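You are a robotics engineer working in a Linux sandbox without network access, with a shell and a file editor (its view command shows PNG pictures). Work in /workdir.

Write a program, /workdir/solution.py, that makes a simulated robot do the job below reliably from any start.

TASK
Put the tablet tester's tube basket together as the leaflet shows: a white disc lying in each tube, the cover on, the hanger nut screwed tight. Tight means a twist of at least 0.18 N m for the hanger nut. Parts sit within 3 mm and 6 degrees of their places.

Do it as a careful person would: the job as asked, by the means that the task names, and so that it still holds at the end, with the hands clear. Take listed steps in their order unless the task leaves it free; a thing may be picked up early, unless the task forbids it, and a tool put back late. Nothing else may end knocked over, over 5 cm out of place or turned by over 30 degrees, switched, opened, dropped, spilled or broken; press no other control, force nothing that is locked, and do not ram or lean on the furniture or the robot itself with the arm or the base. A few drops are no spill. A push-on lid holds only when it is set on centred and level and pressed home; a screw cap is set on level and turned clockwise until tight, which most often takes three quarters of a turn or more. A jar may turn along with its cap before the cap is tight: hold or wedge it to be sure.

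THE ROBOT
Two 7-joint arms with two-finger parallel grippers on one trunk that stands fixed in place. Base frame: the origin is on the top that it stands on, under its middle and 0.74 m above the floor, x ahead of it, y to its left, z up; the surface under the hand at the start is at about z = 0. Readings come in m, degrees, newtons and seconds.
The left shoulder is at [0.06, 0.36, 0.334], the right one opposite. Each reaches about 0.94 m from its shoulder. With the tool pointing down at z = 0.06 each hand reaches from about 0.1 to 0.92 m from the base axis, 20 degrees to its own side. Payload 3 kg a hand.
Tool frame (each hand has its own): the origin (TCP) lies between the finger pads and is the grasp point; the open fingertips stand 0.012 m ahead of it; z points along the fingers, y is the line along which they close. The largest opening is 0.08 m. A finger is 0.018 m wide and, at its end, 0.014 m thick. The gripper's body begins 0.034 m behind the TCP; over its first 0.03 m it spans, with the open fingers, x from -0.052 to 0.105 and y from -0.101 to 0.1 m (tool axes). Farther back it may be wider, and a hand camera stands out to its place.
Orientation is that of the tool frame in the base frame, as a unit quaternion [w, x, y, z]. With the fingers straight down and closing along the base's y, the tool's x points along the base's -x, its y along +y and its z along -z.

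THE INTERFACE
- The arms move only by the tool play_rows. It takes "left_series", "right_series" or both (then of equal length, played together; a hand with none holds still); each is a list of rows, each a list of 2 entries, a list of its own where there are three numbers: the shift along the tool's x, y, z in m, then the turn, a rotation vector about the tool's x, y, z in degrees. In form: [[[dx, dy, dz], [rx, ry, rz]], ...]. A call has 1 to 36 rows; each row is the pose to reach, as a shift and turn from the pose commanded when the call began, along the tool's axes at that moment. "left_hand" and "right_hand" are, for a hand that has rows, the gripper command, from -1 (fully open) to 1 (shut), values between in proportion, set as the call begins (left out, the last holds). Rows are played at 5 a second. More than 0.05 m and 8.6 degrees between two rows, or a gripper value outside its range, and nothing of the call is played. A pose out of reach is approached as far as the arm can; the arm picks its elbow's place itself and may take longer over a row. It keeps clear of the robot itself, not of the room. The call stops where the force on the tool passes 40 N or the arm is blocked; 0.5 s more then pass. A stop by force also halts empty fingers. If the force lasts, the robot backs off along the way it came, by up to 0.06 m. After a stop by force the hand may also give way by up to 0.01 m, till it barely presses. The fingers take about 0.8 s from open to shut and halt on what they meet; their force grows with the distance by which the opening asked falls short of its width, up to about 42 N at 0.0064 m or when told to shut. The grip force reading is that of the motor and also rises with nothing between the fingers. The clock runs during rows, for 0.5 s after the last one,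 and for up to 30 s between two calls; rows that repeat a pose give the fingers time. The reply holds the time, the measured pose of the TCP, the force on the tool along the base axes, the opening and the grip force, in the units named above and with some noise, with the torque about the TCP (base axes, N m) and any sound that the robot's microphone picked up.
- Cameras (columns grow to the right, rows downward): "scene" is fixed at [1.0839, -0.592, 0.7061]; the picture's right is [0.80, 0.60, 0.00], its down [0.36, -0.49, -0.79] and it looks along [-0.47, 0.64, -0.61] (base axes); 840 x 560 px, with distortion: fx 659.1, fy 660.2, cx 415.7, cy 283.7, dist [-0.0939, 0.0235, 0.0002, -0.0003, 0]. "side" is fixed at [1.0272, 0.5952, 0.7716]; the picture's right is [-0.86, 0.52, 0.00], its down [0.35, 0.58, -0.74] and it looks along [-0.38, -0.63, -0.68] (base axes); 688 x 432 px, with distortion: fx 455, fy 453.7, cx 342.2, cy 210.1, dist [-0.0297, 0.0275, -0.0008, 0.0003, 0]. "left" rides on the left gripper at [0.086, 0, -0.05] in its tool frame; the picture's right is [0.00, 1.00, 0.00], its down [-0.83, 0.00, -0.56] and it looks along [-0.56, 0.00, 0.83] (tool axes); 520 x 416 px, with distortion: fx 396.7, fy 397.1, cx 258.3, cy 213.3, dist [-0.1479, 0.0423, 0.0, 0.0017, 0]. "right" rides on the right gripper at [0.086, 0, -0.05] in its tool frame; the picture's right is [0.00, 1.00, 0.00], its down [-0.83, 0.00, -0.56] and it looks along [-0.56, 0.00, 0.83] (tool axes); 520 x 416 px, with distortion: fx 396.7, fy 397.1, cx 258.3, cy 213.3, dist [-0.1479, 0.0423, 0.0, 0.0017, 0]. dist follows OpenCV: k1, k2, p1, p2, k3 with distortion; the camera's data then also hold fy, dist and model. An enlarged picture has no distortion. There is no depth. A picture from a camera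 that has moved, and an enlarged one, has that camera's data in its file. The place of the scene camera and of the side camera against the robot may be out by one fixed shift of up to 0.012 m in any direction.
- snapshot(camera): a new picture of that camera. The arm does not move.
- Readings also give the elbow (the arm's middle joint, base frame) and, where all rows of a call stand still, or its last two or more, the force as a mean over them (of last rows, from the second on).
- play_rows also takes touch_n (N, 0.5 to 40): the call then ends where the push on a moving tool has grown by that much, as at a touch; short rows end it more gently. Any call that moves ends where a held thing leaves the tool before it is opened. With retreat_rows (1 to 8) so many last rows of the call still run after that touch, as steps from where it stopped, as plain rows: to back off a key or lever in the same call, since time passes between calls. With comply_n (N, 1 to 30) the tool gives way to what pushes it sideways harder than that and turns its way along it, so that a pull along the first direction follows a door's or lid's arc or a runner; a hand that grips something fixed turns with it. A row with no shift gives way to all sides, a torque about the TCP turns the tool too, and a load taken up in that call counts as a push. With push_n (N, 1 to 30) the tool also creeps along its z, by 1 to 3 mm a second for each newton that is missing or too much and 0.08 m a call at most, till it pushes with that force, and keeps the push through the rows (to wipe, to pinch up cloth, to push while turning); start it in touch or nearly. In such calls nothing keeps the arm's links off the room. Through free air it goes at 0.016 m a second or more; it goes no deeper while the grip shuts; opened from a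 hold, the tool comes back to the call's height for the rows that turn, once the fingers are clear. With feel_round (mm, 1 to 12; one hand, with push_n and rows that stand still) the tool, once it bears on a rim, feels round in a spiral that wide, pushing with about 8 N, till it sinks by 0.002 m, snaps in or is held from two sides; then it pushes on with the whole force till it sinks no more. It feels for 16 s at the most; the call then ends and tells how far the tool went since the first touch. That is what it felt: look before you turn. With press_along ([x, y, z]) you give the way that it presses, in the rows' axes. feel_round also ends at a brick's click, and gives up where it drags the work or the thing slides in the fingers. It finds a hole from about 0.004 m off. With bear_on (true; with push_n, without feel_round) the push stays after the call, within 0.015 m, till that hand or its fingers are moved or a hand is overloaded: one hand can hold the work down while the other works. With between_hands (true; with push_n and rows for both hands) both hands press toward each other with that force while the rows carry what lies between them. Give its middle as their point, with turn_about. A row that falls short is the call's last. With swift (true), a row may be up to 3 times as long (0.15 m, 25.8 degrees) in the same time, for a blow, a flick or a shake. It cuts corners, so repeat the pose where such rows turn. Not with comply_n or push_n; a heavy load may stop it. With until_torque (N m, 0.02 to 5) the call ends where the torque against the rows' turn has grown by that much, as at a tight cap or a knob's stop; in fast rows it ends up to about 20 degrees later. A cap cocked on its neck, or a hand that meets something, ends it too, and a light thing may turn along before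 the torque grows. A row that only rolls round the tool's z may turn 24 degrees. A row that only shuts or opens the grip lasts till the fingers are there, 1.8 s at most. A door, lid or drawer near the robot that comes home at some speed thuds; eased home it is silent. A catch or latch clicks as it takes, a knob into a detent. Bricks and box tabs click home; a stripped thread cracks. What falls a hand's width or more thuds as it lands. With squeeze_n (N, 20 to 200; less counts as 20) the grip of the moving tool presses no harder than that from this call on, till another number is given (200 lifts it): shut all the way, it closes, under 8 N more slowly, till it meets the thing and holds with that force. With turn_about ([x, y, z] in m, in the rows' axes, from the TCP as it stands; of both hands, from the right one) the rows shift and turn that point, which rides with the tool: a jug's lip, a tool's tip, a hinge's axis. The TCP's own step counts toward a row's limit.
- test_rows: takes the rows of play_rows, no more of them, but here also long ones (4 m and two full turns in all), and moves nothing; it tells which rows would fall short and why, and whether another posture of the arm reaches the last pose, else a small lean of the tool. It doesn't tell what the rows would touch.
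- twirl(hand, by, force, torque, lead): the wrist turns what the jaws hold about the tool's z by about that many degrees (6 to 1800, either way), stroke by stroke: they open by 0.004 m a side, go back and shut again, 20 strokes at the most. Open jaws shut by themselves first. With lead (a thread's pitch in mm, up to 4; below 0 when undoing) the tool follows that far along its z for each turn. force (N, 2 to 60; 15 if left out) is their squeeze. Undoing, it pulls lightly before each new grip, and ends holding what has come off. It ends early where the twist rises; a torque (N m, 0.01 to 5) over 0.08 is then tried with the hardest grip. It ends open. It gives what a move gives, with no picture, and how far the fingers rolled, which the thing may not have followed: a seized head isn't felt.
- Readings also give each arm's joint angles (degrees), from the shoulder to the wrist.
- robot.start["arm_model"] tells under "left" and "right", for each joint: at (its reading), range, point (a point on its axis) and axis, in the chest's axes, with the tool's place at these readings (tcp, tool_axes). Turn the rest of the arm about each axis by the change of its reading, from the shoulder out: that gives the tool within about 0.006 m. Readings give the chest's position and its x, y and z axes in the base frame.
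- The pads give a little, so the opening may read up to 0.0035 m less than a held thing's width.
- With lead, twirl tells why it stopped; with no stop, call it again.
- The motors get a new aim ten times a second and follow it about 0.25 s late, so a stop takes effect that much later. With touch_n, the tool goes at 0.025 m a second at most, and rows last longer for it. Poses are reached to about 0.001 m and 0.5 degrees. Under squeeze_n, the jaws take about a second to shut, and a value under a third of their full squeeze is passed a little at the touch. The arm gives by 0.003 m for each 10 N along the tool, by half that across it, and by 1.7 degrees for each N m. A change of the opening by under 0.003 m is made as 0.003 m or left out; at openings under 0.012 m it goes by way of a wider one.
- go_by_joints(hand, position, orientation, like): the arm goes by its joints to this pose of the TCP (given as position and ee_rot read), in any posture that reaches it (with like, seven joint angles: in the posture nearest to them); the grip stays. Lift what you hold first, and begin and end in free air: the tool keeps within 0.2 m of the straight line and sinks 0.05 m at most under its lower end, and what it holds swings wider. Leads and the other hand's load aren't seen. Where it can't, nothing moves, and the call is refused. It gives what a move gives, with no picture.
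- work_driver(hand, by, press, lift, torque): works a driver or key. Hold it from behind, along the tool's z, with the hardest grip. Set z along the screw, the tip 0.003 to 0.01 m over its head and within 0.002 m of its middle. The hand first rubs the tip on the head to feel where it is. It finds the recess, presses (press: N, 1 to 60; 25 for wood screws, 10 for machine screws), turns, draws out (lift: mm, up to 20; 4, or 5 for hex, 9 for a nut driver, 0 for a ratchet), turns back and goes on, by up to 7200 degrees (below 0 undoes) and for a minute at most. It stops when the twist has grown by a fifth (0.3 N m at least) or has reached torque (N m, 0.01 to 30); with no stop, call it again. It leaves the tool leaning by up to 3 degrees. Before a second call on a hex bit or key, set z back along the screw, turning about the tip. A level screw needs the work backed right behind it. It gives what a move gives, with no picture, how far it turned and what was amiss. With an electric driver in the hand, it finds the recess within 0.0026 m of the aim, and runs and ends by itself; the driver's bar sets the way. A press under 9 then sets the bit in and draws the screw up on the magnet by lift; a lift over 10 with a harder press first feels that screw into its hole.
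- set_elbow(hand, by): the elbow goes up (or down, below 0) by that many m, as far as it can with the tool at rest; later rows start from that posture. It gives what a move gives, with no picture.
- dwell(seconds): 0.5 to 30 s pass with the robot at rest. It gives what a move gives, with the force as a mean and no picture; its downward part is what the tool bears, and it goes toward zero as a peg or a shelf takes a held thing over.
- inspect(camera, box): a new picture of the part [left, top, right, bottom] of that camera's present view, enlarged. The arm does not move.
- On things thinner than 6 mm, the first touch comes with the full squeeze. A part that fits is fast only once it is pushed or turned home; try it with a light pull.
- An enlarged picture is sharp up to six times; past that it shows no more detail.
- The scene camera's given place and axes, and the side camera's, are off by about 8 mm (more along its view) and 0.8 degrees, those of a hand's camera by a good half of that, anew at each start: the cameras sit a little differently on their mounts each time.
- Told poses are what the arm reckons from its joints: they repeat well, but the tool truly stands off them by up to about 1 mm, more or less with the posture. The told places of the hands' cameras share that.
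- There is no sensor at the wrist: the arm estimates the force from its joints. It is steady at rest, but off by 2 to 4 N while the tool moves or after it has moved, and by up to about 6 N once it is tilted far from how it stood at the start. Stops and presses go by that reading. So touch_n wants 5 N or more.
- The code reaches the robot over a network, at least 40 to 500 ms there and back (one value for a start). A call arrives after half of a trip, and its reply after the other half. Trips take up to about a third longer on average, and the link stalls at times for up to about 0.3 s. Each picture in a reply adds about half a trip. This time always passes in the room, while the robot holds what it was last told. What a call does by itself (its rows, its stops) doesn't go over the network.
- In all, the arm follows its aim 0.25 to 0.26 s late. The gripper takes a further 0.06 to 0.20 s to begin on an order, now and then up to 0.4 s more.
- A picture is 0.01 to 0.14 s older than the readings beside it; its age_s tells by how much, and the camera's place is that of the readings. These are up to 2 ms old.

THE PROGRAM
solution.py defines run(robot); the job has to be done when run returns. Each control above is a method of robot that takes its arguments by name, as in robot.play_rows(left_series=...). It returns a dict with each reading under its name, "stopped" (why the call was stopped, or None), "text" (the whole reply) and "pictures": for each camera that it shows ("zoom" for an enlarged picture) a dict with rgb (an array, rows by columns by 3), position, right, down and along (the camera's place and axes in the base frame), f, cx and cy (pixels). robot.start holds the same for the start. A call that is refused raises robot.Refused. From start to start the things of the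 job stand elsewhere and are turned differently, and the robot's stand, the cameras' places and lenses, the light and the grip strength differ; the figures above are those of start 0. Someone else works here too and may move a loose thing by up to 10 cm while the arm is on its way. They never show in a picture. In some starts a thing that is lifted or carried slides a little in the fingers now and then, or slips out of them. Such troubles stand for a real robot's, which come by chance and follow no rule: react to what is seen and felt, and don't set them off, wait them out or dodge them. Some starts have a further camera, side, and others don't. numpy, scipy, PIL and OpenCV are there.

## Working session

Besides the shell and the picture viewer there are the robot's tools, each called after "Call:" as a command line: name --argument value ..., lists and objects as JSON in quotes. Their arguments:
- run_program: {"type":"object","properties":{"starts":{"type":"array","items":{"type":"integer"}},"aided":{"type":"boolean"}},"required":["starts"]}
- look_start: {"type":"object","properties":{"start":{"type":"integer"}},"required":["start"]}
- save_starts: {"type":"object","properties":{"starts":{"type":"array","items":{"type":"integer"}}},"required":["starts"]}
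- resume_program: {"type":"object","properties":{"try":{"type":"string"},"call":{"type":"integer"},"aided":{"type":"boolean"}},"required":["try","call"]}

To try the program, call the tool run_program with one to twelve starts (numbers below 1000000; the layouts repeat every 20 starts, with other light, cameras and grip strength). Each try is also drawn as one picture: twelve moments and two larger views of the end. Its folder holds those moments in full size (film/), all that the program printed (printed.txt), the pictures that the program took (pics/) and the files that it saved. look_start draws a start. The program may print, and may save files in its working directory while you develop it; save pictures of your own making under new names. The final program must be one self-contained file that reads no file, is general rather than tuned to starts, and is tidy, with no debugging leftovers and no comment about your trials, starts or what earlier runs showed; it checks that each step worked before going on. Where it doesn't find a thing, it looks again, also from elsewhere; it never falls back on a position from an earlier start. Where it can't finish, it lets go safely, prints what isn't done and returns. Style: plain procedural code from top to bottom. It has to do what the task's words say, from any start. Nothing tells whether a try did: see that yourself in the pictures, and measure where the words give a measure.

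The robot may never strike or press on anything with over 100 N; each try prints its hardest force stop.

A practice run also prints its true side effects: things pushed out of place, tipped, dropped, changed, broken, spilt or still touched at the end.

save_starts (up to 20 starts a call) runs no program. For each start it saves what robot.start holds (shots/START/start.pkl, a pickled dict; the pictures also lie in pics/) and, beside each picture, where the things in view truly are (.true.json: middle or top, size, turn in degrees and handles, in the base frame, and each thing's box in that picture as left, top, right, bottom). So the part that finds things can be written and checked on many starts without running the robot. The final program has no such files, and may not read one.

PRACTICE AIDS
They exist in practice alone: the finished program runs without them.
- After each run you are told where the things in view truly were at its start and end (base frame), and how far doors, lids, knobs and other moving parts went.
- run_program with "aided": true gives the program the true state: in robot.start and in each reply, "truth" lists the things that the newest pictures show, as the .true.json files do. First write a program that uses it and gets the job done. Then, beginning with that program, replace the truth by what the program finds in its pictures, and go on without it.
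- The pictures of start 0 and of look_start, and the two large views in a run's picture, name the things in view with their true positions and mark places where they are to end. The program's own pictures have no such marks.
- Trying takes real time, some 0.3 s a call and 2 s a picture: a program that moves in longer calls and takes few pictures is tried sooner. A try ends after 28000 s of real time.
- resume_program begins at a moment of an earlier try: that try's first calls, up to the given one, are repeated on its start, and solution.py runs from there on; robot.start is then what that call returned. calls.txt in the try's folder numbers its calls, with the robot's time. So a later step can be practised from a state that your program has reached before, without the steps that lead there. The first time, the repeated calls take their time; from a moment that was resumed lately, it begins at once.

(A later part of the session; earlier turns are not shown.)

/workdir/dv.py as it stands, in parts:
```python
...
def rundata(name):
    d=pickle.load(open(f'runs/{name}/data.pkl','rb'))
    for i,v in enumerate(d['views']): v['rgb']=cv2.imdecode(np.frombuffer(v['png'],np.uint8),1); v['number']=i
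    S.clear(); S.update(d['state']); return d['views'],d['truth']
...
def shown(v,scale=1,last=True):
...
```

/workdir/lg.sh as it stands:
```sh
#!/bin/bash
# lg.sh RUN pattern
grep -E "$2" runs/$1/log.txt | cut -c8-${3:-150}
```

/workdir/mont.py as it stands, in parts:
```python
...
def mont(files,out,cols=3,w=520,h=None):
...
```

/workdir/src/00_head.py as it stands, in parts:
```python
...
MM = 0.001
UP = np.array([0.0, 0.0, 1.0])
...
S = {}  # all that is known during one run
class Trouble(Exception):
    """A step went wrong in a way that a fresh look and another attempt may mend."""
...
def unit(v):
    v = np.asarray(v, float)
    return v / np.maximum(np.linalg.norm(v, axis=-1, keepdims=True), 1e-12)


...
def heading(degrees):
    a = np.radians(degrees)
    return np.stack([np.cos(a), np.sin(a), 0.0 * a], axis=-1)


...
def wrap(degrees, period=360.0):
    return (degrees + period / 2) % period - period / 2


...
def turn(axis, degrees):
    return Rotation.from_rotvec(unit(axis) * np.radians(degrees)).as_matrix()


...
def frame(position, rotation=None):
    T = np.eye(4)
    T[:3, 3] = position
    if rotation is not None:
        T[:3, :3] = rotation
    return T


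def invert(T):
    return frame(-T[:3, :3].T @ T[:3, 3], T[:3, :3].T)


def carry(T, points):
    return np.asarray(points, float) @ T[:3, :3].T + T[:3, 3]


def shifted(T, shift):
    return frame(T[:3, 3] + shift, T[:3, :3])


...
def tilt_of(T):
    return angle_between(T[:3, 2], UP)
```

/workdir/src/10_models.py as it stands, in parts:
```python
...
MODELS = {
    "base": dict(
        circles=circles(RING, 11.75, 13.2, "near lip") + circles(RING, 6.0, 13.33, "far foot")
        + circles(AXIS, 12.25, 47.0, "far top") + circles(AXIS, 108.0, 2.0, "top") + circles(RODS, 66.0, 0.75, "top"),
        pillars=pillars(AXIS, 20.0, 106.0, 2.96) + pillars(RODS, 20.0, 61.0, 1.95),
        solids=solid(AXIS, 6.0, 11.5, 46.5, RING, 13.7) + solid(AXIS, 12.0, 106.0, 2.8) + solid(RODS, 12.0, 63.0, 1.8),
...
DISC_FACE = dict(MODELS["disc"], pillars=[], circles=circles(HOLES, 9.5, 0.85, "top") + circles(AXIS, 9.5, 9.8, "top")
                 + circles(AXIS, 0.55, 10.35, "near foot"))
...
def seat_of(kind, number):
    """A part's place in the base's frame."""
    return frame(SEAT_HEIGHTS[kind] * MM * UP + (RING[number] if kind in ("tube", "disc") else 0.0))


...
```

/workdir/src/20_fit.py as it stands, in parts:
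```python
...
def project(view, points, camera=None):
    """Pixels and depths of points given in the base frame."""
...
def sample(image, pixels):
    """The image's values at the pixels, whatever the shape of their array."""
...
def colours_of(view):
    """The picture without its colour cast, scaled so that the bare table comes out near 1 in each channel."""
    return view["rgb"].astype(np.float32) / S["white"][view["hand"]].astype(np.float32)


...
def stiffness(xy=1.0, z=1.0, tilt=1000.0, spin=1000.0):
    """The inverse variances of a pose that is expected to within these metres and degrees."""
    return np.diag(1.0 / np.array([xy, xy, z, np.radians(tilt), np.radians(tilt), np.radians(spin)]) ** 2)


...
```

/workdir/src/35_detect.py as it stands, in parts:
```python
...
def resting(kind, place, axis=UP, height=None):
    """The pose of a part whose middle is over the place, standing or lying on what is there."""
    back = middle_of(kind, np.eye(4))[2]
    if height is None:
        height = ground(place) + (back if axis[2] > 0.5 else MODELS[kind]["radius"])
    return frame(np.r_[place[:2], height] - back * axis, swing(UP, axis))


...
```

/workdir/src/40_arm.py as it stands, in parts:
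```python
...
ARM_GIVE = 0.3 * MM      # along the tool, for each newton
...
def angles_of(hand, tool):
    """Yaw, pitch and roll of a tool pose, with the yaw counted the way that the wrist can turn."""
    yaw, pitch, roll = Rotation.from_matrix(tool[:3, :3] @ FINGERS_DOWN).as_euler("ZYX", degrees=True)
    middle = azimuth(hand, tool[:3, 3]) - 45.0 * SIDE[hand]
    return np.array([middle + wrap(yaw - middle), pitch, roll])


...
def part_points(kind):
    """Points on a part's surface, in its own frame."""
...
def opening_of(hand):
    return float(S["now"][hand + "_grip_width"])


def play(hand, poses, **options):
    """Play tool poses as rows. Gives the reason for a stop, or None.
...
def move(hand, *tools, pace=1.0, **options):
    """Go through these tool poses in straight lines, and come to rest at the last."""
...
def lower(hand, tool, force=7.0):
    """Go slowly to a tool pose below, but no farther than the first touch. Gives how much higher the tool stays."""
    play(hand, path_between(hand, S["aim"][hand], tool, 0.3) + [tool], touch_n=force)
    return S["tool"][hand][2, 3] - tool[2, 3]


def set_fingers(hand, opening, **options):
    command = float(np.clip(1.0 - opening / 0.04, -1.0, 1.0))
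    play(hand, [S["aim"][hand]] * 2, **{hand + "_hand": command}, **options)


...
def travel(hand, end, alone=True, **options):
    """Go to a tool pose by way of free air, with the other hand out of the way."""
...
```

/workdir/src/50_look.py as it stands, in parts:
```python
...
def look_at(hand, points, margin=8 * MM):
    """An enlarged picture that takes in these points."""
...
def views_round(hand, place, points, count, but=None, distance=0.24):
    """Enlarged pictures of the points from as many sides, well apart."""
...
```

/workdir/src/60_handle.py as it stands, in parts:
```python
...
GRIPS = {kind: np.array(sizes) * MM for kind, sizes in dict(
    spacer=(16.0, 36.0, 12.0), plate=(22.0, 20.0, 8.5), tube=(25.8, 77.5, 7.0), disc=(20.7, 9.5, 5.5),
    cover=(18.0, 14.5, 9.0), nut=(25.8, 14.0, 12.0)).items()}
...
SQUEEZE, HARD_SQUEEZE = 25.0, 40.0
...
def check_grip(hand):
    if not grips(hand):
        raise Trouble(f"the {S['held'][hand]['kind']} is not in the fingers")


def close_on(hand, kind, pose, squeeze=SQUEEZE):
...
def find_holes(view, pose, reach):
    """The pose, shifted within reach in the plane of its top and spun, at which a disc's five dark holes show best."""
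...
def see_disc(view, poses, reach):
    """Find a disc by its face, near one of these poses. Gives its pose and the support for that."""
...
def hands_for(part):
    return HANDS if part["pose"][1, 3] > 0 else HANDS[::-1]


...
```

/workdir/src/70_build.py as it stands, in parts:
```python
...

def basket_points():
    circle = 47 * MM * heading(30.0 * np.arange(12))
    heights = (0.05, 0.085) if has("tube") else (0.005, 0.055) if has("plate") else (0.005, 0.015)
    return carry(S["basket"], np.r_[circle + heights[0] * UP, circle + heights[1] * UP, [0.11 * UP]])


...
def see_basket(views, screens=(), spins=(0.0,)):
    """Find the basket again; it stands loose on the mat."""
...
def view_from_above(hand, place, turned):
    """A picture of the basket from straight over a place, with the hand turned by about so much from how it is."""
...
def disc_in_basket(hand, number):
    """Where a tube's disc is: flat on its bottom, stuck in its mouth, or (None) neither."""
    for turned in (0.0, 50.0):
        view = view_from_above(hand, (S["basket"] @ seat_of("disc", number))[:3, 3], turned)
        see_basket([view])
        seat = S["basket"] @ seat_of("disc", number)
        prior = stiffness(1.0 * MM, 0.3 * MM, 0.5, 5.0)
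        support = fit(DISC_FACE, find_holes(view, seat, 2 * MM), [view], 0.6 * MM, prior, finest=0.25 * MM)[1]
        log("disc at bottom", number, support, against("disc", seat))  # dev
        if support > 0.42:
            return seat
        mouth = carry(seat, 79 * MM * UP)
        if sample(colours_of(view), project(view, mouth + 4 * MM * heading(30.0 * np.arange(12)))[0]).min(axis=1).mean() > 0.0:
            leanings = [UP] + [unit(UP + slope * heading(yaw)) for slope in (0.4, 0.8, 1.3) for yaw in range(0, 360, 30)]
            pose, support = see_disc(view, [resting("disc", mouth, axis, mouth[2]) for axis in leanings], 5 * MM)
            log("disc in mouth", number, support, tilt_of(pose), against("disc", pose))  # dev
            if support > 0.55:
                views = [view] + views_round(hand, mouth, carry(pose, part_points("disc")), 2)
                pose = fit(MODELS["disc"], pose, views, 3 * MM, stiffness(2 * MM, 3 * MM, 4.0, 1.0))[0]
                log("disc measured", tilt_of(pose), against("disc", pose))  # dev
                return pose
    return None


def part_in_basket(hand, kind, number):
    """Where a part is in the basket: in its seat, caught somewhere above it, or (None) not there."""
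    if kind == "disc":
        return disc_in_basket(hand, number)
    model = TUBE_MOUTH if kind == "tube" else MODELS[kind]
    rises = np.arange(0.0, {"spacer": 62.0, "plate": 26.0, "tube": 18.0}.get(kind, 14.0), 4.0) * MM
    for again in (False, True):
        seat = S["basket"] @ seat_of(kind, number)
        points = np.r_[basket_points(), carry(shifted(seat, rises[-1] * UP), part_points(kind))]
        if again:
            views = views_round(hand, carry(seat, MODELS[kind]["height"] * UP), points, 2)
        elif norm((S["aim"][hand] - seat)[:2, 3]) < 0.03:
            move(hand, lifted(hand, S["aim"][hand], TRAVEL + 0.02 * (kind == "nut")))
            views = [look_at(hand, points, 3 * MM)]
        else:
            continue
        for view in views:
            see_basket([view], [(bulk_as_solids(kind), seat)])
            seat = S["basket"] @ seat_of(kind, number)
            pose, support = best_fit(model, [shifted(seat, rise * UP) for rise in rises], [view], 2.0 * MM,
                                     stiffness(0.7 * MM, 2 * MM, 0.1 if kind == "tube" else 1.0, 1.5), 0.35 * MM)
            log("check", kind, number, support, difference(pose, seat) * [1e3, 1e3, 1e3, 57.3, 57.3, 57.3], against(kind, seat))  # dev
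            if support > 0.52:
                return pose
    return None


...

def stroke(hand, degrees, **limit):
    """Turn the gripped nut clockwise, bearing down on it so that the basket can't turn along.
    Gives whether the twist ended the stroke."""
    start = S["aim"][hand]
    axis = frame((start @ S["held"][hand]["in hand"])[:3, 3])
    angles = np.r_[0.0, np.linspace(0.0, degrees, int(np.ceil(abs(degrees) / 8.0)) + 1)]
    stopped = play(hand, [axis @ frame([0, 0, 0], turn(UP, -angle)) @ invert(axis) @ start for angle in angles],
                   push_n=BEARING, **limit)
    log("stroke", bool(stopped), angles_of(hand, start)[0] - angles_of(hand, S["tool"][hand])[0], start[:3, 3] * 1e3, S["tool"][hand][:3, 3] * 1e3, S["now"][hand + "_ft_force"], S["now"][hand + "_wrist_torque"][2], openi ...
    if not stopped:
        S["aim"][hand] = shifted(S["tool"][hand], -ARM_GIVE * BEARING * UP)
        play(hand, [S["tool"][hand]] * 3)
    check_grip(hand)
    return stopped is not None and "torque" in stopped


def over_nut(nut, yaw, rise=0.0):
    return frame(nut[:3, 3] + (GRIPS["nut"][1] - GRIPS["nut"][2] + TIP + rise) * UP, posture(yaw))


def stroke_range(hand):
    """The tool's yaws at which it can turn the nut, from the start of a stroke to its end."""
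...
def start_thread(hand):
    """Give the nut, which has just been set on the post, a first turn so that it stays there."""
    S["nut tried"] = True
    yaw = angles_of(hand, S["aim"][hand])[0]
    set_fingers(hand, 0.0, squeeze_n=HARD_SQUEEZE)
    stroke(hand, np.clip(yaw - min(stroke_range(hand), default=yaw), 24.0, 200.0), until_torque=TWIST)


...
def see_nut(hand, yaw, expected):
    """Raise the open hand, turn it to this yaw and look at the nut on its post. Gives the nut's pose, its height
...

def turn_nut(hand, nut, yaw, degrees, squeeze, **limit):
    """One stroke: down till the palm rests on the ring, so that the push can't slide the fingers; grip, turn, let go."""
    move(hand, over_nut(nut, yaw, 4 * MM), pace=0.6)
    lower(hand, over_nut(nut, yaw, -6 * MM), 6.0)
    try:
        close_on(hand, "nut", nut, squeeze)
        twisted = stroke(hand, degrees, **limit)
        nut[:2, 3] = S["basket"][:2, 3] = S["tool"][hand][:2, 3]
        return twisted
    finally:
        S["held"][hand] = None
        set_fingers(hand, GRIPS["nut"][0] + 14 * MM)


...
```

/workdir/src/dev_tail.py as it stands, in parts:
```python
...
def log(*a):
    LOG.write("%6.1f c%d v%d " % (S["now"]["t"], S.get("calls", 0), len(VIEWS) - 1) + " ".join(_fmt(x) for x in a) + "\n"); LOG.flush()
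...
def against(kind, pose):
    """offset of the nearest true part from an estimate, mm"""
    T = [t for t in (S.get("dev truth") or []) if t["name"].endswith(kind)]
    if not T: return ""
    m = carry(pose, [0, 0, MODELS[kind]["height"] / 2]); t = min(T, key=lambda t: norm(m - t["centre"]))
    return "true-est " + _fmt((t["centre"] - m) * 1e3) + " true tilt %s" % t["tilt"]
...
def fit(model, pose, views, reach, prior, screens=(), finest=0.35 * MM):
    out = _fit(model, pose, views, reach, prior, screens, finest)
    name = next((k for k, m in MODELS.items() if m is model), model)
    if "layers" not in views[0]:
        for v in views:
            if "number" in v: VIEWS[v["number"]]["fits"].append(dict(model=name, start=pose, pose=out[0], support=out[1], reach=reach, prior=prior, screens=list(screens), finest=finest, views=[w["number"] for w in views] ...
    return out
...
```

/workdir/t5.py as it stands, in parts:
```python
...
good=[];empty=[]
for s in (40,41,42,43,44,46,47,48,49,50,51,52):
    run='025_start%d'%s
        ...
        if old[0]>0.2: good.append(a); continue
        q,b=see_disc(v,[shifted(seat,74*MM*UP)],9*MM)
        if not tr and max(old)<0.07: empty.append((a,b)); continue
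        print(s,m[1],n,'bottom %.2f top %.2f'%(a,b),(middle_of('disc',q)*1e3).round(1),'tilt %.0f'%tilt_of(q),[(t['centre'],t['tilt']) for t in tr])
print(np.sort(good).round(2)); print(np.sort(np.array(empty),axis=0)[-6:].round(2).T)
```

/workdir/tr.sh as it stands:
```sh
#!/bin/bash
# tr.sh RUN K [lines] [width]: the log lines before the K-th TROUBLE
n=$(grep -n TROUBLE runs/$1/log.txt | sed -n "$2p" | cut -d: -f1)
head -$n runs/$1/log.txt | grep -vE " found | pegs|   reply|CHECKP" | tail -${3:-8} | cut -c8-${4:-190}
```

```bash
cd /workdir && python3 - <<'EOF'
p='src/70_build.py'; s=open(p).read()
a=s.index('SPINS = '); b=s.index('\n\ndef basket_points')
s=s[:a]+s[b:]
a=s.index('def stroke('); b=s.index('def over_nut(')
s=s[:a]+'''# Pads that slip round the nut under this squeeze and push leave it at 0.3 N m or more, where 0.18 make it tight.
LAST_SQUEEZE, LAST_PUSH = 30.0, 27.0
TWIST = 0.35  # N m, at which the strokes before the last one end


def stroke(hand, degrees, push, **limit):
    """Turn the gripped nut clockwise, bearing down on it so that the basket can't turn along.
    Gives how far the hand turned."""
    start = S["aim"][hand]
    axis = frame((start @ S["held"][hand]["in hand"])[:3, 3])
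    angles = np.r_[0.0, np.linspace(0.0, degrees, int(np.ceil(degrees / 8.0)) + 1)]
    stopped = play(hand, [axis @ frame([0, 0, 0], turn(UP, -angle)) @ invert(axis) @ start for angle in angles],
                   push_n=push, **limit)
    log("stroke", bool(stopped), angles_of(hand, start)[0] - angles_of(hand, S["tool"][hand])[0], start[:3, 3] * 1e3, S["tool"][hand][:3, 3] * 1e3, S["now"][hand + "_ft_force"], S["now"][hand + "_wrist_torque"][2], opening_of(hand) * 1e3)  # dev
    if not stopped:
        S["aim"][hand] = shifted(S["tool"][hand], -ARM_GIVE * push * UP)
        play(hand, [S["tool"][hand]] * 3)
    check_grip(hand)
    return angles_of(hand, start)[0] - angles_of(hand, S["tool"][hand])[0]


'''+s[b:]
s=s.replace('''24.0, 200.0), until_torque=TWIST)''','''24.0, 200.0), 12.0, until_torque=TWIST)''')
s=s.replace("SPINS)","np.arange(4.0, -45.0, -4.0))")
a=s.index('def turn_nut(')
s=s[:a]+'''def turn_nut(hand, nut, yaw, degrees, squeeze, push, **limit):
    """One stroke: down till the palm rests on the ring, so that the push can't slide the fingers; grip, turn, let go."""
    move(hand, over_nut(nut, yaw, 4 * MM), pace=0.6)
    lower(hand, over_nut(nut, yaw, -6 * MM), 6.0)
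    try:
        close_on(hand, "nut", nut, squeeze)
        turned = stroke(hand, degrees, push, **limit)
        nut[:2, 3] = S["basket"][:2, 3] = S["tool"][hand][:2, 3]
        return turned
    finally:
        S["held"][hand] = None
        set_fingers(hand, GRIPS["nut"][0] + 14 * MM)


def screw_tight():
    """Screw the nut down, stroke by stroke. The twist is only estimated, so when it ends a stroke a last one has to
    show that the nut, on its seat, no longer follows the hand."""
    hand = max(hands_for(dict(pose=S["basket"])), key=lambda hand: len(stroke_range(hand)))
    yaws = stroke_range(hand)
    if len(yaws) < 7:
        raise Trouble("no hand has room to turn the nut")
    nut, whole = shifted(S["basket"] @ seat_of("nut", 0), 3 * MM * UP), yaws[0] - yaws[-1]
    travel(hand, over_nut(nut, yaws[0], 0.04), **{hand + "_hand": 1.0 - (GRIPS["nut"][0] + 14 * MM) / 0.04})
    nut, gap, ring = see_nut(hand, yaws[0], nut)
    last = False
    for _ in range(int(3600 / whole) + 8):
        if last:
            turned = turn_nut(hand, nut, yaws[0], 72.0, LAST_SQUEEZE, LAST_PUSH)
        else:
            turned = turn_nut(hand, nut, yaws[0], whole, HARD_SQUEEZE, 20.0, until_torque=TWIST)
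        before = ring
        nut, gap, ring = see_nut(hand, yaws[0], nut)
        lags = abs(wrap(turned - (before - ring), 180.0)) > 27.0
        log("lag", wrap(turned - (before - ring), 180.0), last)  # dev
        if last and lags:
            if gap > 1.5 * MM:
                raise Trouble("the nut jams above its seat")
            S["tight"] = True
            return
        last = not last and (lags or (turned < whole - 5.0 and gap < 1.5 * MM))
    raise Trouble("the nut does not get tight")
'''
s=s.replace('''        mouth = carry(seat, 79 * MM * UP)
        if sample(colours_of(view), project(view, mouth + 4 * MM * heading(30.0 * np.arange(12)))[0]).min(axis=1).mean() > 0.0:
            leanings = [UP] + [unit(UP + slope * heading(yaw)) for slope in (0.4, 0.8, 1.3) for yaw in range(0, 360, 30)]
            pose, support = see_disc(view, [resting("disc", mouth, axis, mouth[2]) for axis in leanings], 5 * MM)
            log("disc in mouth", number, support, tilt_of(pose), against("disc", pose))  # dev
            if support > 0.55:
                views = [view] + views_round(hand, mouth, carry(pose, part_points("disc")), 2)
                pose = fit(MODELS["disc"], pose, views, 3 * MM, stiffness(2 * MM, 3 * MM, 4.0, 1.0))[0]
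                log("disc measured", tilt_of(pose), against("disc", pose))  # dev
                return pose
''','''        mouth = carry(seat, 78 * MM * UP)
        leanings = [UP] + [unit(UP + slope * heading(yaw)) for slope in (0.4, 0.8, 1.3) for yaw in range(0, 360, 30)]
        pose, support = see_disc(view, [resting("disc", mouth, axis, mouth[2]) for axis in leanings], 5 * MM)
        log("disc in mouth", number, support, tilt_of(pose), against("disc", pose))  # dev
        if support > 0.5:
            views = [view] + views_round(hand, mouth, carry(pose, part_points("disc")), 2)
            pose = fit(MODELS["disc"], pose, views, 3 * MM, stiffness(2 * MM, 3 * MM, 4.0, 1.0))[0]
            log("disc measured", tilt_of(pose), against("disc", pose))  # dev
            return pose
''')
open(p,'w').write(s)
s=open('t5.py').read()
s=s.replace("q,b=see_disc(v,[shifted(seat,74*MM*UP)],9*MM)","mouth = carry(seat, 78 * MM * UP); leanings = [UP] + [unit(UP + slope * heading(yaw)) for slope in (0.4, 0.8, 1.3) for yaw in range(0, 360, 30)]; q,b=see_disc(v, [resting('disc', mouth, axis, mouth[2]) for axis in leanings], 5 * MM)").replace("for s in (40,41,42,43,44,46,47,48,49,50,51,52)","for s in (41,46,48,50)").replace("print(np.sort(good).round(2)); ","").replace("for t in tr])\n","for t in tr][-1:])\n")
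open('t5.py','w').write(s)
EOF
time python3 t5.py
```

```text
41 110 0 bottom 0.07 top 0.89 [528.   32.6  91.7] tilt 28 [([0.528, 0.032, 0.093], 28)]
41 166 4 bottom 0.07 top 0.87 [508.6 -17.4  90.9] tilt 36 [([0.509, -0.017, 0.092], 36)]
41 206 4 bottom 0.16 top 0.84 [508.7 -17.3  91.8] tilt 38 [([0.509, -0.017, 0.093], 37)]
46 111 0 bottom 0.14 top 0.74 [570.  102.7  92.8] tilt 23 [([0.57, 0.102, 0.093], 23)]
46 114 0 bottom 0.26 top 0.36 [570.4 105.1  96.3] tilt 50 [([0.57, 0.102, 0.025], 47)]
46 152 5 bottom 0.16 top 0.33 [597.3  87.3  88.3] tilt 22 []
46 159 0 bottom 0.34 top 0.37 [567.4 104.3  88.4] tilt 52 [([0.57, 0.102, 0.04], 12)]
46 204 0 bottom 0.20 top 0.35 [570.  104.4  90.2] tilt 28 [([0.569, 0.102, 0.049], 11)]
46 249 0 bottom 0.20 top 0.45 [568.2 102.   88.5] tilt 28 [([0.57, 0.102, 0.049], 8)]
46 293 0 bottom 0.17 top 0.47 [570.9 102.   94.1] tilt 20 [([0.569, 0.102, 0.068], 8)]
48 102 1 bottom 0.18 top 0.88 [541.  -14.1  91.8] tilt 35 [([0.541, -0.014, 0.093], 35)]
50 94 1 bottom 0.11 top 0.80 [641.8 -55.5  92. ] tilt 26 [([0.642, -0.056, 0.093], 25)]
50 97 1 bottom 0.20 top 0.89 [641.6 -55.6  91. ] tilt 53 [([0.642, -0.056, 0.092], 53)]
50 140 1 bottom 0.28 top 0.42 [642.5 -55.3  92.1] tilt 23 [([0.642, -0.055, 0.04], 13)]
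50 184 1 bottom 0.20 top 0.31 [643.4 -57.6  93.3] tilt 53 [([0.642, -0.055, 0.049], 10)]
50 228 1 bottom 0.17 top 0.45 [641.7 -53.1  90.7] tilt 26 [([0.642, -0.055, 0.049], 8)]
50 272 1 bottom 0.16 top 0.50 [641.5 -56.4  91.6] tilt 18 [([0.642, -0.055, 0.049], 9)]
[[0.16 0.16 0.17 0.19 0.19 0.26]
 [0.38 0.39 0.39 0.39 0.4  0.42]]
real	0m28.690s
user	0m28.450s
sys	0m0.909s
```

```bash
cd /workdir && python3 - <<'EOF'
p='src/70_build.py'; s=open(p).read()
a=s.index('        view = view_from_above(hand, (S["basket"] @ seat_of("disc", number))'); b=s.index('def part_in_basket(')
s=s[:a]+'''        see_basket([view_from_above(hand, (S["basket"] @ seat_of("disc", number))[:3, 3], turned)])
        seat = S["basket"] @ seat_of("disc", number)
        mouth = carry(seat, 78 * MM * UP)
        view = look_at(hand, [seat[:3, 3], mouth], 22 * MM)
        prior = stiffness(1.0 * MM, 0.3 * MM, 0.5, 5.0)
        support = fit(DISC_FACE, find_holes(view, seat, 2 * MM), [view], 0.6 * MM, prior, finest=0.25 * MM)[1]
        log("disc at bottom", number, support, against("disc", seat))  # dev
        if support > 0.42:
            return seat
        leanings = [UP] + [unit(UP + slope * heading(yaw)) for slope in (0.4, 0.8, 1.3) for yaw in range(0, 360, 30)]
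        pose, support = see_disc(view, [resting("disc", mouth, axis, mouth[2]) for axis in leanings], 5 * MM)
        log("disc in mouth", number, support, tilt_of(pose), against("disc", pose))  # dev
        if support > 0.6:
            return pose
    return None


'''+s[b:]
open(p,'w').write(s)
EOF
for s in 40 42 43 44 47 49 51 52; do echo "== $s"; ./lg.sh 025_start$s TROUBLE 90; done; ./tr.sh 025_start42 1 3; ./tr.sh 025_start43 1 2;  ./tr.sh 025_start43 2 2
```

```text
== 40
c477 v141 TROUBLE the basket is not where it was
== 42
c88 v33 TROUBLE the plate is not where it was seen
c464 v148 TROUBLE the right arm was stopped on its way
c498 v162 TROUBLE the basket's base is not to be found
== 43
c194 v66 TROUBLE the tube is not where it was seen
c481 v153 TROUBLE the disc is not where it was seen
== 44
c60 v25 TROUBLE the basket is not where it was
c512 v163 TROUBLE the basket is not where it was
c546 v177 TROUBLE the basket's base is not to be found
c693 v216 TROUBLE the nut is not on its post
c773 v246 TROUBLE the right arm fell short on its way
== 47
c370 v116 TROUBLE the disc is no longer where it was
c455 v145 TROUBLE the disc catches on its way in
c627 v193 TROUBLE the nut is not on its post
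c695 v222 TROUBLE the nut is not on its post
c763 v251 TROUBLE the nut is not on its post
== 49
c354 v113 TROUBLE the disc sits badly in the fingers
== 51
== 52
c292 v92 TROUBLE the right arm was stopped on its way
c394 v127 TROUBLE the disc is no longer where it was
c479 v156 TROUBLE the left arm was stopped on its way
c80 v31 held nut 0.98 change [-0.11 0.02 0.08 -0.00 0.06 -0.01]
c88 v33 measure left plate 0.47 [735.39 178.83 8.60] tilt 6.05 moved [0.10 1.04 -0.79] true-est [-0.36 -0.24 -1.55] true tilt 9
c88 v33 TROUBLE the plate is not where it was seen
c194 v66 measure right tube 0.58 [491.70 -165.86 9.38] tilt 0.01 moved [1.07 1.11 1.22] true-est [-0.70 -0.15 -0.13] true tilt 0
c194 v66 TROUBLE the tube is not where it was seen
c481 v153 measure left disc 0.26 [560.32 207.53 9.09] tilt 0.00 moved [0.20 0.43 0.09] true-est [-2.32 3.47 0.16] true tilt 0
c481 v153 TROUBLE the disc is not where it was seen
```

```bash
cd /workdir && sed -n 1,138p src/35_detect.py
```

```text
# ---------------------------------------------------------------- finding things in the survey pictures

CELL = 1.5 * MM
PLAN_CORNER = np.array([0.15, -0.69])
PLAN_SHAPE = (480, 920)  # rows run along x, columns along y


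def plan_place(row, column):
    return np.stack([PLAN_CORNER[0] + CELL * row, PLAN_CORNER[1] + CELL * column, 0.0 * row], axis=-1)


def plan_cells(places):
    """Places in the base frame as (column, row) in the plan."""
    return (np.asarray(places)[..., 1::-1] - PLAN_CORNER[::-1]) / CELL


def table_colour(views):
    pixels = np.concatenate([view["rgb"][:300:3, ::3].reshape(-1, 3) for view in views]).astype(float)
    light = pixels.sum(axis=1)
    return np.median(pixels[light > np.percentile(light, 70)], axis=0)


def colour_layers(view):
    """How much each pixel looks like the mat or like each material, without the lens's distortion."""
    red, green, blue = cv2.split(cv2.GaussianBlur(colours_of(view), (0, 0), 0.8) + 0.01)
    light, reddish, bluish = (red + green + blue) / 3, np.log(red / green), np.log(blue / green)
    layers = dict(
        seen=np.ones_like(light), light=light + 3 * np.clip(bluish, -0.02, 0.05),
        green=(reddish < -0.25) & (bluish < 0.02) & (bluish > -0.2), blue=(bluish > 0.3) & (reddish < 0),
        brass=(bluish < -0.25) & (reddish > -0.3), dark=(light < 0.36) & (reddish > -0.25) & (np.abs(bluish) < 0.25),
        glass=(bluish > 0.02) & (bluish < 0.25) & (reddish < -0.02) & (reddish > -0.36) & (light > 0.38),
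        pale=(bluish > 0.015) & (bluish < 0.25) & (reddish > -0.11) & (light > 0.45))
    in_the_way = [[[x, side * (view["opening"] / 2 + y), z] for x in (-0.012, 0.012) for y in (-0.002, 0.025)
                   for z in (-0.03, 0.013)] for side in (-1, 1)]
    held = S["held"][view["hand"]]
    for corners in in_the_way + ([carry(held["in hand"], part_points(held["kind"]))] if held else []):
        pixels = project(view, carry(view["tool"], corners))[0].astype(np.int32)
        cv2.fillConvexPoly(layers["seen"], cv2.convexHull(pixels), 0)
    lens = np.array([[view["focal"][0], 0, view["centre"][0]], [0, view["focal"][1], view["centre"][1]], [0, 0, 1]])
    view["lens"] = cv2.getOptimalNewCameraMatrix(lens, view["dist"], light.shape[::-1], 1)[0]
    maps = cv2.initUndistortRectifyMap(lens, view["dist"], None, view["lens"], light.shape[::-1], cv2.CV_32FC1)
    view["layers"] = {name: cv2.remap((layer * layers["seen"]).astype(np.float32), *maps, cv2.INTER_LINEAR)
                      for name, layer in layers.items()}


def plan_of(views, name, *heights):
    """One colour layer of all views, laid onto level planes at these heights and averaged."""
    total, count = np.zeros(PLAN_SHAPE, np.float32), np.zeros(PLAN_SHAPE, np.float32)
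    for view in views:
        for z in heights:
            cell_to_base = np.array([[0, CELL, PLAN_CORNER[0]], [CELL, 0, PLAN_CORNER[1]], [0, 0, z], [0, 0, 1]])
            warp = view["lens"] @ (invert(camera_of(view)) @ cell_to_base)[:3]
            for sums, layer in ((total, name), (count, "seen")):
                sums += cv2.warpPerspective(view["layers"][layer], warp, PLAN_SHAPE[::-1],
                                            flags=cv2.INTER_LINEAR | cv2.WARP_INVERSE_MAP)
    return total / np.maximum(count, 0.5 * len(heights))


def ring_mean(plan, inner, outer):
    """The plan's mean over a ring round each cell; the radii are in mm."""
    steps = np.arange(-int(outer * MM / CELL), int(outer * MM / CELL) + 1) * CELL / MM
    radius = np.hypot(*np.meshgrid(steps, steps))
    kernel = ((radius >= inner) & (radius <= outer)).astype(np.float32)
    return cv2.filter2D(plan, -1, kernel / kernel.sum())


def peaks(score, least, apart, most):
    """The places of the best scores."""
    score, places = cv2.GaussianBlur(score.astype(np.float32), (0, 0), 1.0), []
    while len(places) < most and score.max() > least:
        row, column = np.unravel_index(score.argmax(), score.shape)
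        places.append(plan_place(row, column))
        cv2.circle(score, (int(column), int(row)), int(apart / CELL), 0.0, -1)
    return places


def find_mat(views):
    """The mat's pose (at the middle of its top) and half its size, the wooden rim included."""
    green = cv2.morphologyEx((plan_of(views, "green", MAT_TOP) > 0.5).astype(np.uint8), cv2.MORPH_OPEN, np.ones((5, 5)))
    outlines = cv2.findContours(green, cv2.RETR_EXTERNAL, cv2.CHAIN_APPROX_NONE)[0]
    if not outlines:
        raise Trouble("the mat is not in view")
    box = cv2.boxPoints(cv2.minAreaRect(max(outlines, key=cv2.contourArea)))
    corners = plan_place(box[:, 1], box[:, 0])
    sides = sorted([corners[1] - corners[0], corners[2] - corners[1]], key=norm)
    pose = frame(corners.mean(axis=0) + MAT_TOP * UP, turn(UP, wrap(bearing(sides[1]) - 90, 180)))
    return pose, np.array([norm(sides[0]), norm(sides[1])]) / 2 + 3.0 * MM


def beyond_mat(places):
    """How far outside the mat's edge places lie; below zero on the mat."""
    pose, half = S["mat"]
    return (np.abs(carry(invert(pose), places)[..., :2]) - half).max(axis=-1)


def ground(place):
    return MAT_TOP if beyond_mat(place) < 0 else 0.0


def find_table(views):
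    """Which cells of the plan are table top near the mat. The table's far edge runs along the mat's."""
    pose, half = S["mat"]
    xs = half[0] + np.arange(0.012, 0.15, CELL)
    places = carry(pose, np.stack(np.broadcast_arrays(xs[:, None], np.linspace(-0.4, 0.4, 100), 0.0), axis=-1))
    light = np.median(sample(plan_of(views, "light", 0.0), plan_cells(places)), axis=1)
    edge = xs[2 + np.abs(light[4:] - light[:-4]).argmax()]
    places = plan_place(*np.indices(PLAN_SHAPE))
    return (beyond_mat(places) < 0.16) & (carry(invert(pose), places)[..., 0] < edge) & (np.abs(places[..., 1]) < 0.58)


def find_leaflet(views):
    """The pose of the leaflet's board: at the middle of its lower edge, with x towards the mat."""
    light = plan_of(views, "light", 3 * MM)
    line = np.clip(cv2.GaussianBlur(light, (0, 0), 4.0) - cv2.GaussianBlur(light, (0, 0), 0.8), -0.08, 0.08)
    paper = plan_of(views, "pale", 10 * MM)
    xs, ys = np.arange(0.18, 0.48, CELL), np.arange(-0.4, 0.4, 4 * MM)
    length, best = int(LEAFLET[0] / (4 * MM)), (-1.0, None)
    for yaw in np.arange(-30.0, 30.1, 0.5):
        places = np.stack(np.broadcast_arrays(xs[:, None] - 0.33, ys[None, :], 0.0), axis=-1) @ turn(UP, yaw).T
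        places[..., 0] += 0.33
        cells, back = plan_cells(places), plan_cells(places - 15 * MM * heading(yaw))
        front = plan_cells(places + 12 * MM * heading(yaw))
        merit = (5 * sample(line, cells) + sample(paper, back) - sample(paper, front)) * (beyond_mat(places) > 0.02)
        merit = ndimage.uniform_filter1d(merit - 0.25, length, axis=1, mode="constant")
        if merit.max() > best[0]:
            best = (merit.max(), frame(places[np.unravel_index(merit.argmax(), merit.shape)], turn(UP, yaw)))
    return best[1]


def views_on(views, place, most=4):
    """The views that show a place best."""
    good = [view for view in views if in_picture(view, project(view, place)[0], 15)
            and not behind_fingers(view, place[None])[0]]
    return sorted(good, key=lambda view: angle_between(camera_of(view)[:3, 2], place - camera_of(view)[:3, 3]))[:most]
```

```bash
cd /workdir && sed -n 164,316p src/35_detect.py
```

```text
        outward = unit([beyond_mat(place + MM * axis) - beyond_mat(place - MM * axis) for axis in np.eye(3)])
        lean, height = {"disc": (42.0, 10 * MM), "plate": (10.0, 18 * MM), "cover": (11.0, 15 * MM)}[kind]
        poses.append(resting(kind, place, turn(np.cross(UP, outward), lean) @ UP, height))
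    return poses


def spins_of(pose, views, height=7 * MM):
    """The pose of the base or the plate, turned so that its six holes match the picture, in both ways that can be."""
    spins = np.arange(0.0, 60.0, 2.0)
    spots = (RING[:, None] + 9 * MM * heading(45.0 * np.arange(8))).reshape(-1, 3) + height * UP
    blue = np.zeros(len(spins))
    for view in views:
        colours = colours_of(view)
        pixels = project(view, carry(pose, [spots @ turn(UP, spin).T for spin in spins]))[0]
        blue += sample(colours[..., 2] - colours[..., 1], pixels).mean(axis=1)
    return [pose @ frame([0, 0, 0], turn(UP, spins[blue.argmin()] + more)) for more in (0.0, 60.0)]


def best_fit(model, poses, views, reach, prior, finest=0.9 * MM):
    return max((fit(model, pose, views, reach, prior, finest=finest) for pose in poses), key=lambda found: found[1])


def nut_poses(views, place):
    """How the nut may rest, from its brass outline: the body is the thickest part and the ring the farthest."""
    column, row = np.round(plan_cells(place)).astype(int)
    near = np.hypot(*(np.indices(PLAN_SHAPE) - np.array([row, column])[:, None, None])) < 48 * MM / CELL
    brass = near & (plan_of(views, "brass", ground(place) + 12 * MM) > 0.4) & (np.abs(beyond_mat(
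        plan_place(*np.indices(PLAN_SHAPE)))) > 4 * MM)
    spots = plan_place(*np.nonzero(brass)) - place
    far = spots[np.linalg.norm(spots, axis=1) > 17 * MM]
    return [resting("nut", place)] + ([resting("nut", place, unit(far.mean(axis=0)))] if len(far) else [])


def round_patches(plan, free):
    """The places where a colour covers a patch as wide as the basket."""
    return peaks((ring_mean(plan, 0, 46) + ring_mean(plan, 38, 46) - 2 * ring_mean(plan, 50, 58)) * free, 0.25, 0.07, 3)


def guesses(views, kind, free):
    """For each likely place of a kind of part, the poses that it may have there."""
    if kind == "plate":
        for place in round_patches(plan_of(views, "blue", 17 * MM), free):
            yield [spun for pose in resting_poses(kind, place) for spun in spins_of(pose, views_on(views, place))]
    elif kind == "cover":
        for place in round_patches(plan_of(views, "pale", 10 * MM), free):
            yield resting_poses(kind, place)
    elif kind == "nut":
        for place in peaks(ring_mean(plan_of(views, "brass", 19 * MM), 0, 10) * free, 0.4, 0.05, 2):
            yield nut_poses(views, place)
    elif kind == "tube":
        glass = plan_of(views, "glass", 0.025, 0.04, 0.055, 0.07)
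        for place in peaks(ring_mean(glass, 0, 12) * free, 0.25, 0.022, 14):
            yield [resting(kind, place + step) for step in np.r_[AXIS, 7 * MM * heading(60.0 * np.arange(6))]]
        glass = plan_of(views, "glass", 0.016)
        for place in peaks(ring_mean(glass, 0, 38) * (ring_mean(glass, 0, 10) > 0.55) * free, 0.2, 0.04, 8):
            circle = heading(np.arange(0.0, 180.0, 5.0))
            lengthwise = place + circle[:, None] * np.linspace(-0.036, 0.036, 19)[:, None]
            match = sample(ring_mean(glass, 0, 9), plan_cells(lengthwise)).mean(axis=1)
            yield [resting(kind, place, circle[match.argmax()])]
    elif kind == "spacer":
        top = MAT_TOP + 36 * MM
        light = plan_of(views, "light", top)
        score = (ring_mean(light, 4, 7.5) - ring_mean(light, 0, 3)) * ring_mean(plan_of(views, "pale", top), 4, 7.5)
        for place in peaks(score * free, 0.04, 0.02, 4):
            yield [resting(kind, place)]
        if S["surveys"] > 1:
            for place in peaks(ring_mean(plan_of(views, "pale", 14 * MM), 0, 12) * free, 0.2, 0.03, 10):
                yield resting_poses(kind, place)
    else:
        light = np.where(beyond_mat(plan_place(*np.indices(PLAN_SHAPE))) < 0, plan_of(views, "light", 17 * MM),
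                         plan_of(views, "light", 11 * MM))
        bumps = cv2.morphologyEx(light, cv2.MORPH_TOPHAT, np.ones((19, 19)))
        for place in peaks((ring_mean(bumps, 0, 8) - ring_mean(bumps, 14, 20)) * free, 0.05, 0.02, 12):
            yield resting_poses(kind, place)


def footprint(kind, pose, margin):
    """The cells of the plan that a part covers."""
    model = MODELS[kind]
    ends = plan_cells(carry(pose, [[0, 0, 0], [0, 0, model["height"]]])).round().astype(int)
    return cv2.line(np.zeros(PLAN_SHAPE, np.uint8), *map(tuple, ends), 1, int(2 * (model["radius"] + margin) / CELL))


def find_parts(views, kind, count, free):
    """The parts of a kind that the pictures bear out best. Their cells are taken off the free ones."""
    found = []
    for poses in guesses(views, kind, free) if count else []:
        near = views_on(views, middle_of(kind, poses[0]))
        if near:
            pose, support = best_fit(MODELS[kind], poses, near, 4 * MM, stiffness(6 * MM, 1.5 * MM, 3.0, 10.0))
            middle = middle_of(kind, pose)
            doubts = sum(other == kind and norm(place - middle) < 0.015 for other, place in S["mistaken"])
            doubts += kind in ("disc", "spacer") and np.all(np.abs(carry(invert(S["label"]), middle)[:2]) < [0.02, 0.07])
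            found.append(dict(kind=kind, pose=pose, support=support * 0.6 ** doubts))
    S.setdefault("dev found", {})[kind] = found  # dev
    parts = []
    for part in sorted(found, key=lambda part: -part["support"]):
        column, row = plan_cells(middle_of(kind, part["pose"])).round().astype(int)
        if len(parts) < count and part["support"] > 0.3 and free[row, column]:
            parts.append(part)
            free &= footprint(kind, part["pose"], 3 * MM) == 0
    return parts


def find_basket(views):
    """Poses that the basket may have, the likeliest first. Each picture is fitted alone, as the cameras may not be
    calibrated yet, and what looks more like the loose guide plate goes last."""
    holes = 52 * MM if has("plate") else 7 * MM
    plan = plan_of(views, "blue", MAT_TOP + 10 * MM, MAT_TOP + holes)
    prior, found = stiffness(8 * MM, 1.5 * MM, 0.5, 10.0), []
    for place in round_patches(plan, open_table()):
        fits, merit = [], 0.0
        for view in views_on(views, place + holes * UP, 3):
            poses = spins_of(resting("base", place), [view], holes)
            fits.append(best_fit(basket_model(), poses, [view], 7 * MM, prior))
            merit += fits[-1][1] - (0.0 if has("plate") else best_fit(MODELS["plate"], poses, [view], 7 * MM, prior)[1])
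        if fits:
            found.append((merit / len(fits), max(fits, key=lambda one: one[1])[0]))
    log("find basket", [(merit, pose[:3, 3] * 1e3) for merit, pose in found])  # dev
    return [level(pose, ground(pose[:3, 3])) for _, pose in sorted(found, key=lambda one: -one[0])]


def find_label(views):
    """The pose of the printed strip on the mat, whose letters can pass for edges of small parts."""
    pose, half = S["mat"]
    xs, ys = (np.arange(4 * MM - size, size - 4 * MM, CELL) for size in half)
    places = carry(pose, np.stack(np.broadcast_arrays(xs[:, None], ys[None, :], 0.0), axis=-1))
    light = sample(plan_of(views, "light", MAT_TOP), plan_cells(places))
    strip = ndimage.uniform_filter(light - cv2.morphologyEx(light, cv2.MORPH_OPEN, np.ones((31, 1))), (9, 75), mode="constant")
    return frame(places[np.unravel_index(strip.argmax(), strip.shape)], pose[:3, :3])


def find_furniture(views):
    S["mat"] = find_mat(views)
    S["table"], S["leaflet"], S["label"] = find_table(views), find_leaflet(views), find_label(views)


def open_table():
    """The cells of the plan where a part may lie."""
    behind = carry(invert(S["leaflet"]), plan_place(*np.indices(PLAN_SHAPE)))
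    leaflet = (behind[..., 0] < 5 * MM) & (np.abs(behind[..., 1]) < LEAFLET[0] / 2 + 0.01 - 0.4 * behind[..., 0])
    return S["table"] & ~leaflet


def find_loose(views, counts):
    """The loose parts, so many of each kind at most, and the mat's pegs, which are as large as discs but black."""
    free = open_table() & (footprint("base", S["basket"], 3 * MM) == 0)
    parts = [part for kind in ("plate", "cover", "nut", "tube") for part in find_parts(views, kind, counts[kind], free)]
    on_mat = beyond_mat(plan_place(*np.indices(PLAN_SHAPE))) < -0.01
    pegs = peaks(ring_mean(plan_of(views, "dark", 17 * MM), 0, 8) * on_mat * free, 0.3, 0.03, 8)
    for peg in pegs:
        free &= footprint("disc", frame(peg), 3 * MM) == 0
    return parts + [part for kind in ("spacer", "disc") for part in find_parts(views, kind, counts[kind], free)], pegs
```

```bash
cd /workdir && ./tr.sh 025_start42 2 3;./tr.sh 025_start42 3 4;  ./tr.sh 025_start44 1 3; ./tr.sh 025_start44 3 3; ./tr.sh 025_start47 1 3;  ./tr.sh 025_start52 1 3; ./tr.sh 025_start52 2 3; ./tr.sh 025_start52 3 3; python3 - <<'EOF'
from dv import *
ims=[]
for s,ids in ((42,(32,33)),(43,(65,66,152,153)),(47,(116,)),(52,(127,))):
    V,T=rundata('025_start%d'%s)
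    for i in ids: ims.append(shown(V[i]))
mont(ims,'v/a.png',4,340)
EOF
```

```text
c464 v148 stopped right stopped in row 19 (right hand): the held thing left the tool; the commanded pose is now the measured one [0.40 0.20 -1.00]
c464 v148 MISS [2.04 0.60 116.10 -10.89 7.28 -7.46] [-13.90 10.30 23.60 138.80 27.80 19.80 -68.80]
c464 v148 TROUBLE the right arm was stopped on its way
c464 v148 TROUBLE the right arm was stopped on its way
c494 v160 find basket [[0.70 [600.51 89.69 9.43]]]
c498 v162 basket again 0.40 [600.56 90.01 9.13]
c498 v162 TROUBLE the basket's base is not to be found
c60 v25 held spacer 0.82 change [0.43 0.21 -0.07 -0.13 -0.02 -0.00]
c60 v25 basket 0.06 change [0.15 0.30 0.00 0.00 -0.00 0.35]
c60 v25 TROUBLE the basket is not where it was
c541 v175 find basket [[0.68 [627.60 3.94 8.71]]]
c546 v177 basket again 0.39 [628.06 4.13 10.03]
c546 v177 TROUBLE the basket's base is not to be found
c368 v115 measure left disc 0.98 [666.29 299.55 8.44] tilt 0.00 moved [0.49 0.98 -0.16] true-est [-0.29 0.45 0.81] true tilt 0
c370 v116 take left disc 0.04 shift [-0.11 0.08 -0.00] angles [-90.00 -0.00 0.00] open 34.70
c370 v116 TROUBLE the disc is no longer where it was
c292 v92 stopped right stopped in row 16 (right hand): the held thing left the tool; the commanded pose is now the measured one [1.00 -0.50 -0.70]
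c292 v92 MISS [49.99 -112.92 8.85 -0.11 -0.04 -4.80] [-4.10 26.10 34.10 115.20 -20.80 44.70 -42.60]
c292 v92 TROUBLE the right arm was stopped on its way
c392 v126 measure left disc 0.96 [743.60 320.93 -0.03] tilt 0.00 moved [0.17 0.92 0.13] true-est [-0.60 0.07 0.28] true tilt 180
c394 v127 take left disc 0.13 shift [-0.31 -0.02 -0.01] angles [-0.00 -0.00 0.00] open 34.70
c394 v127 TROUBLE the disc is no longer where it was
c479 v156 stopped left stopped in row 4 (left hand): the held thing left the tool; the commanded pose is now the measured one [3.00 1.50 -2.80]
c479 v156 MISS [-112.42 250.13 -28.12 0.02 0.14 30.00] [-18.00 -0.10 30.20 156.00 0.10 24.00 -2.90]
c479 v156 TROUBLE the left arm was stopped on its way
```

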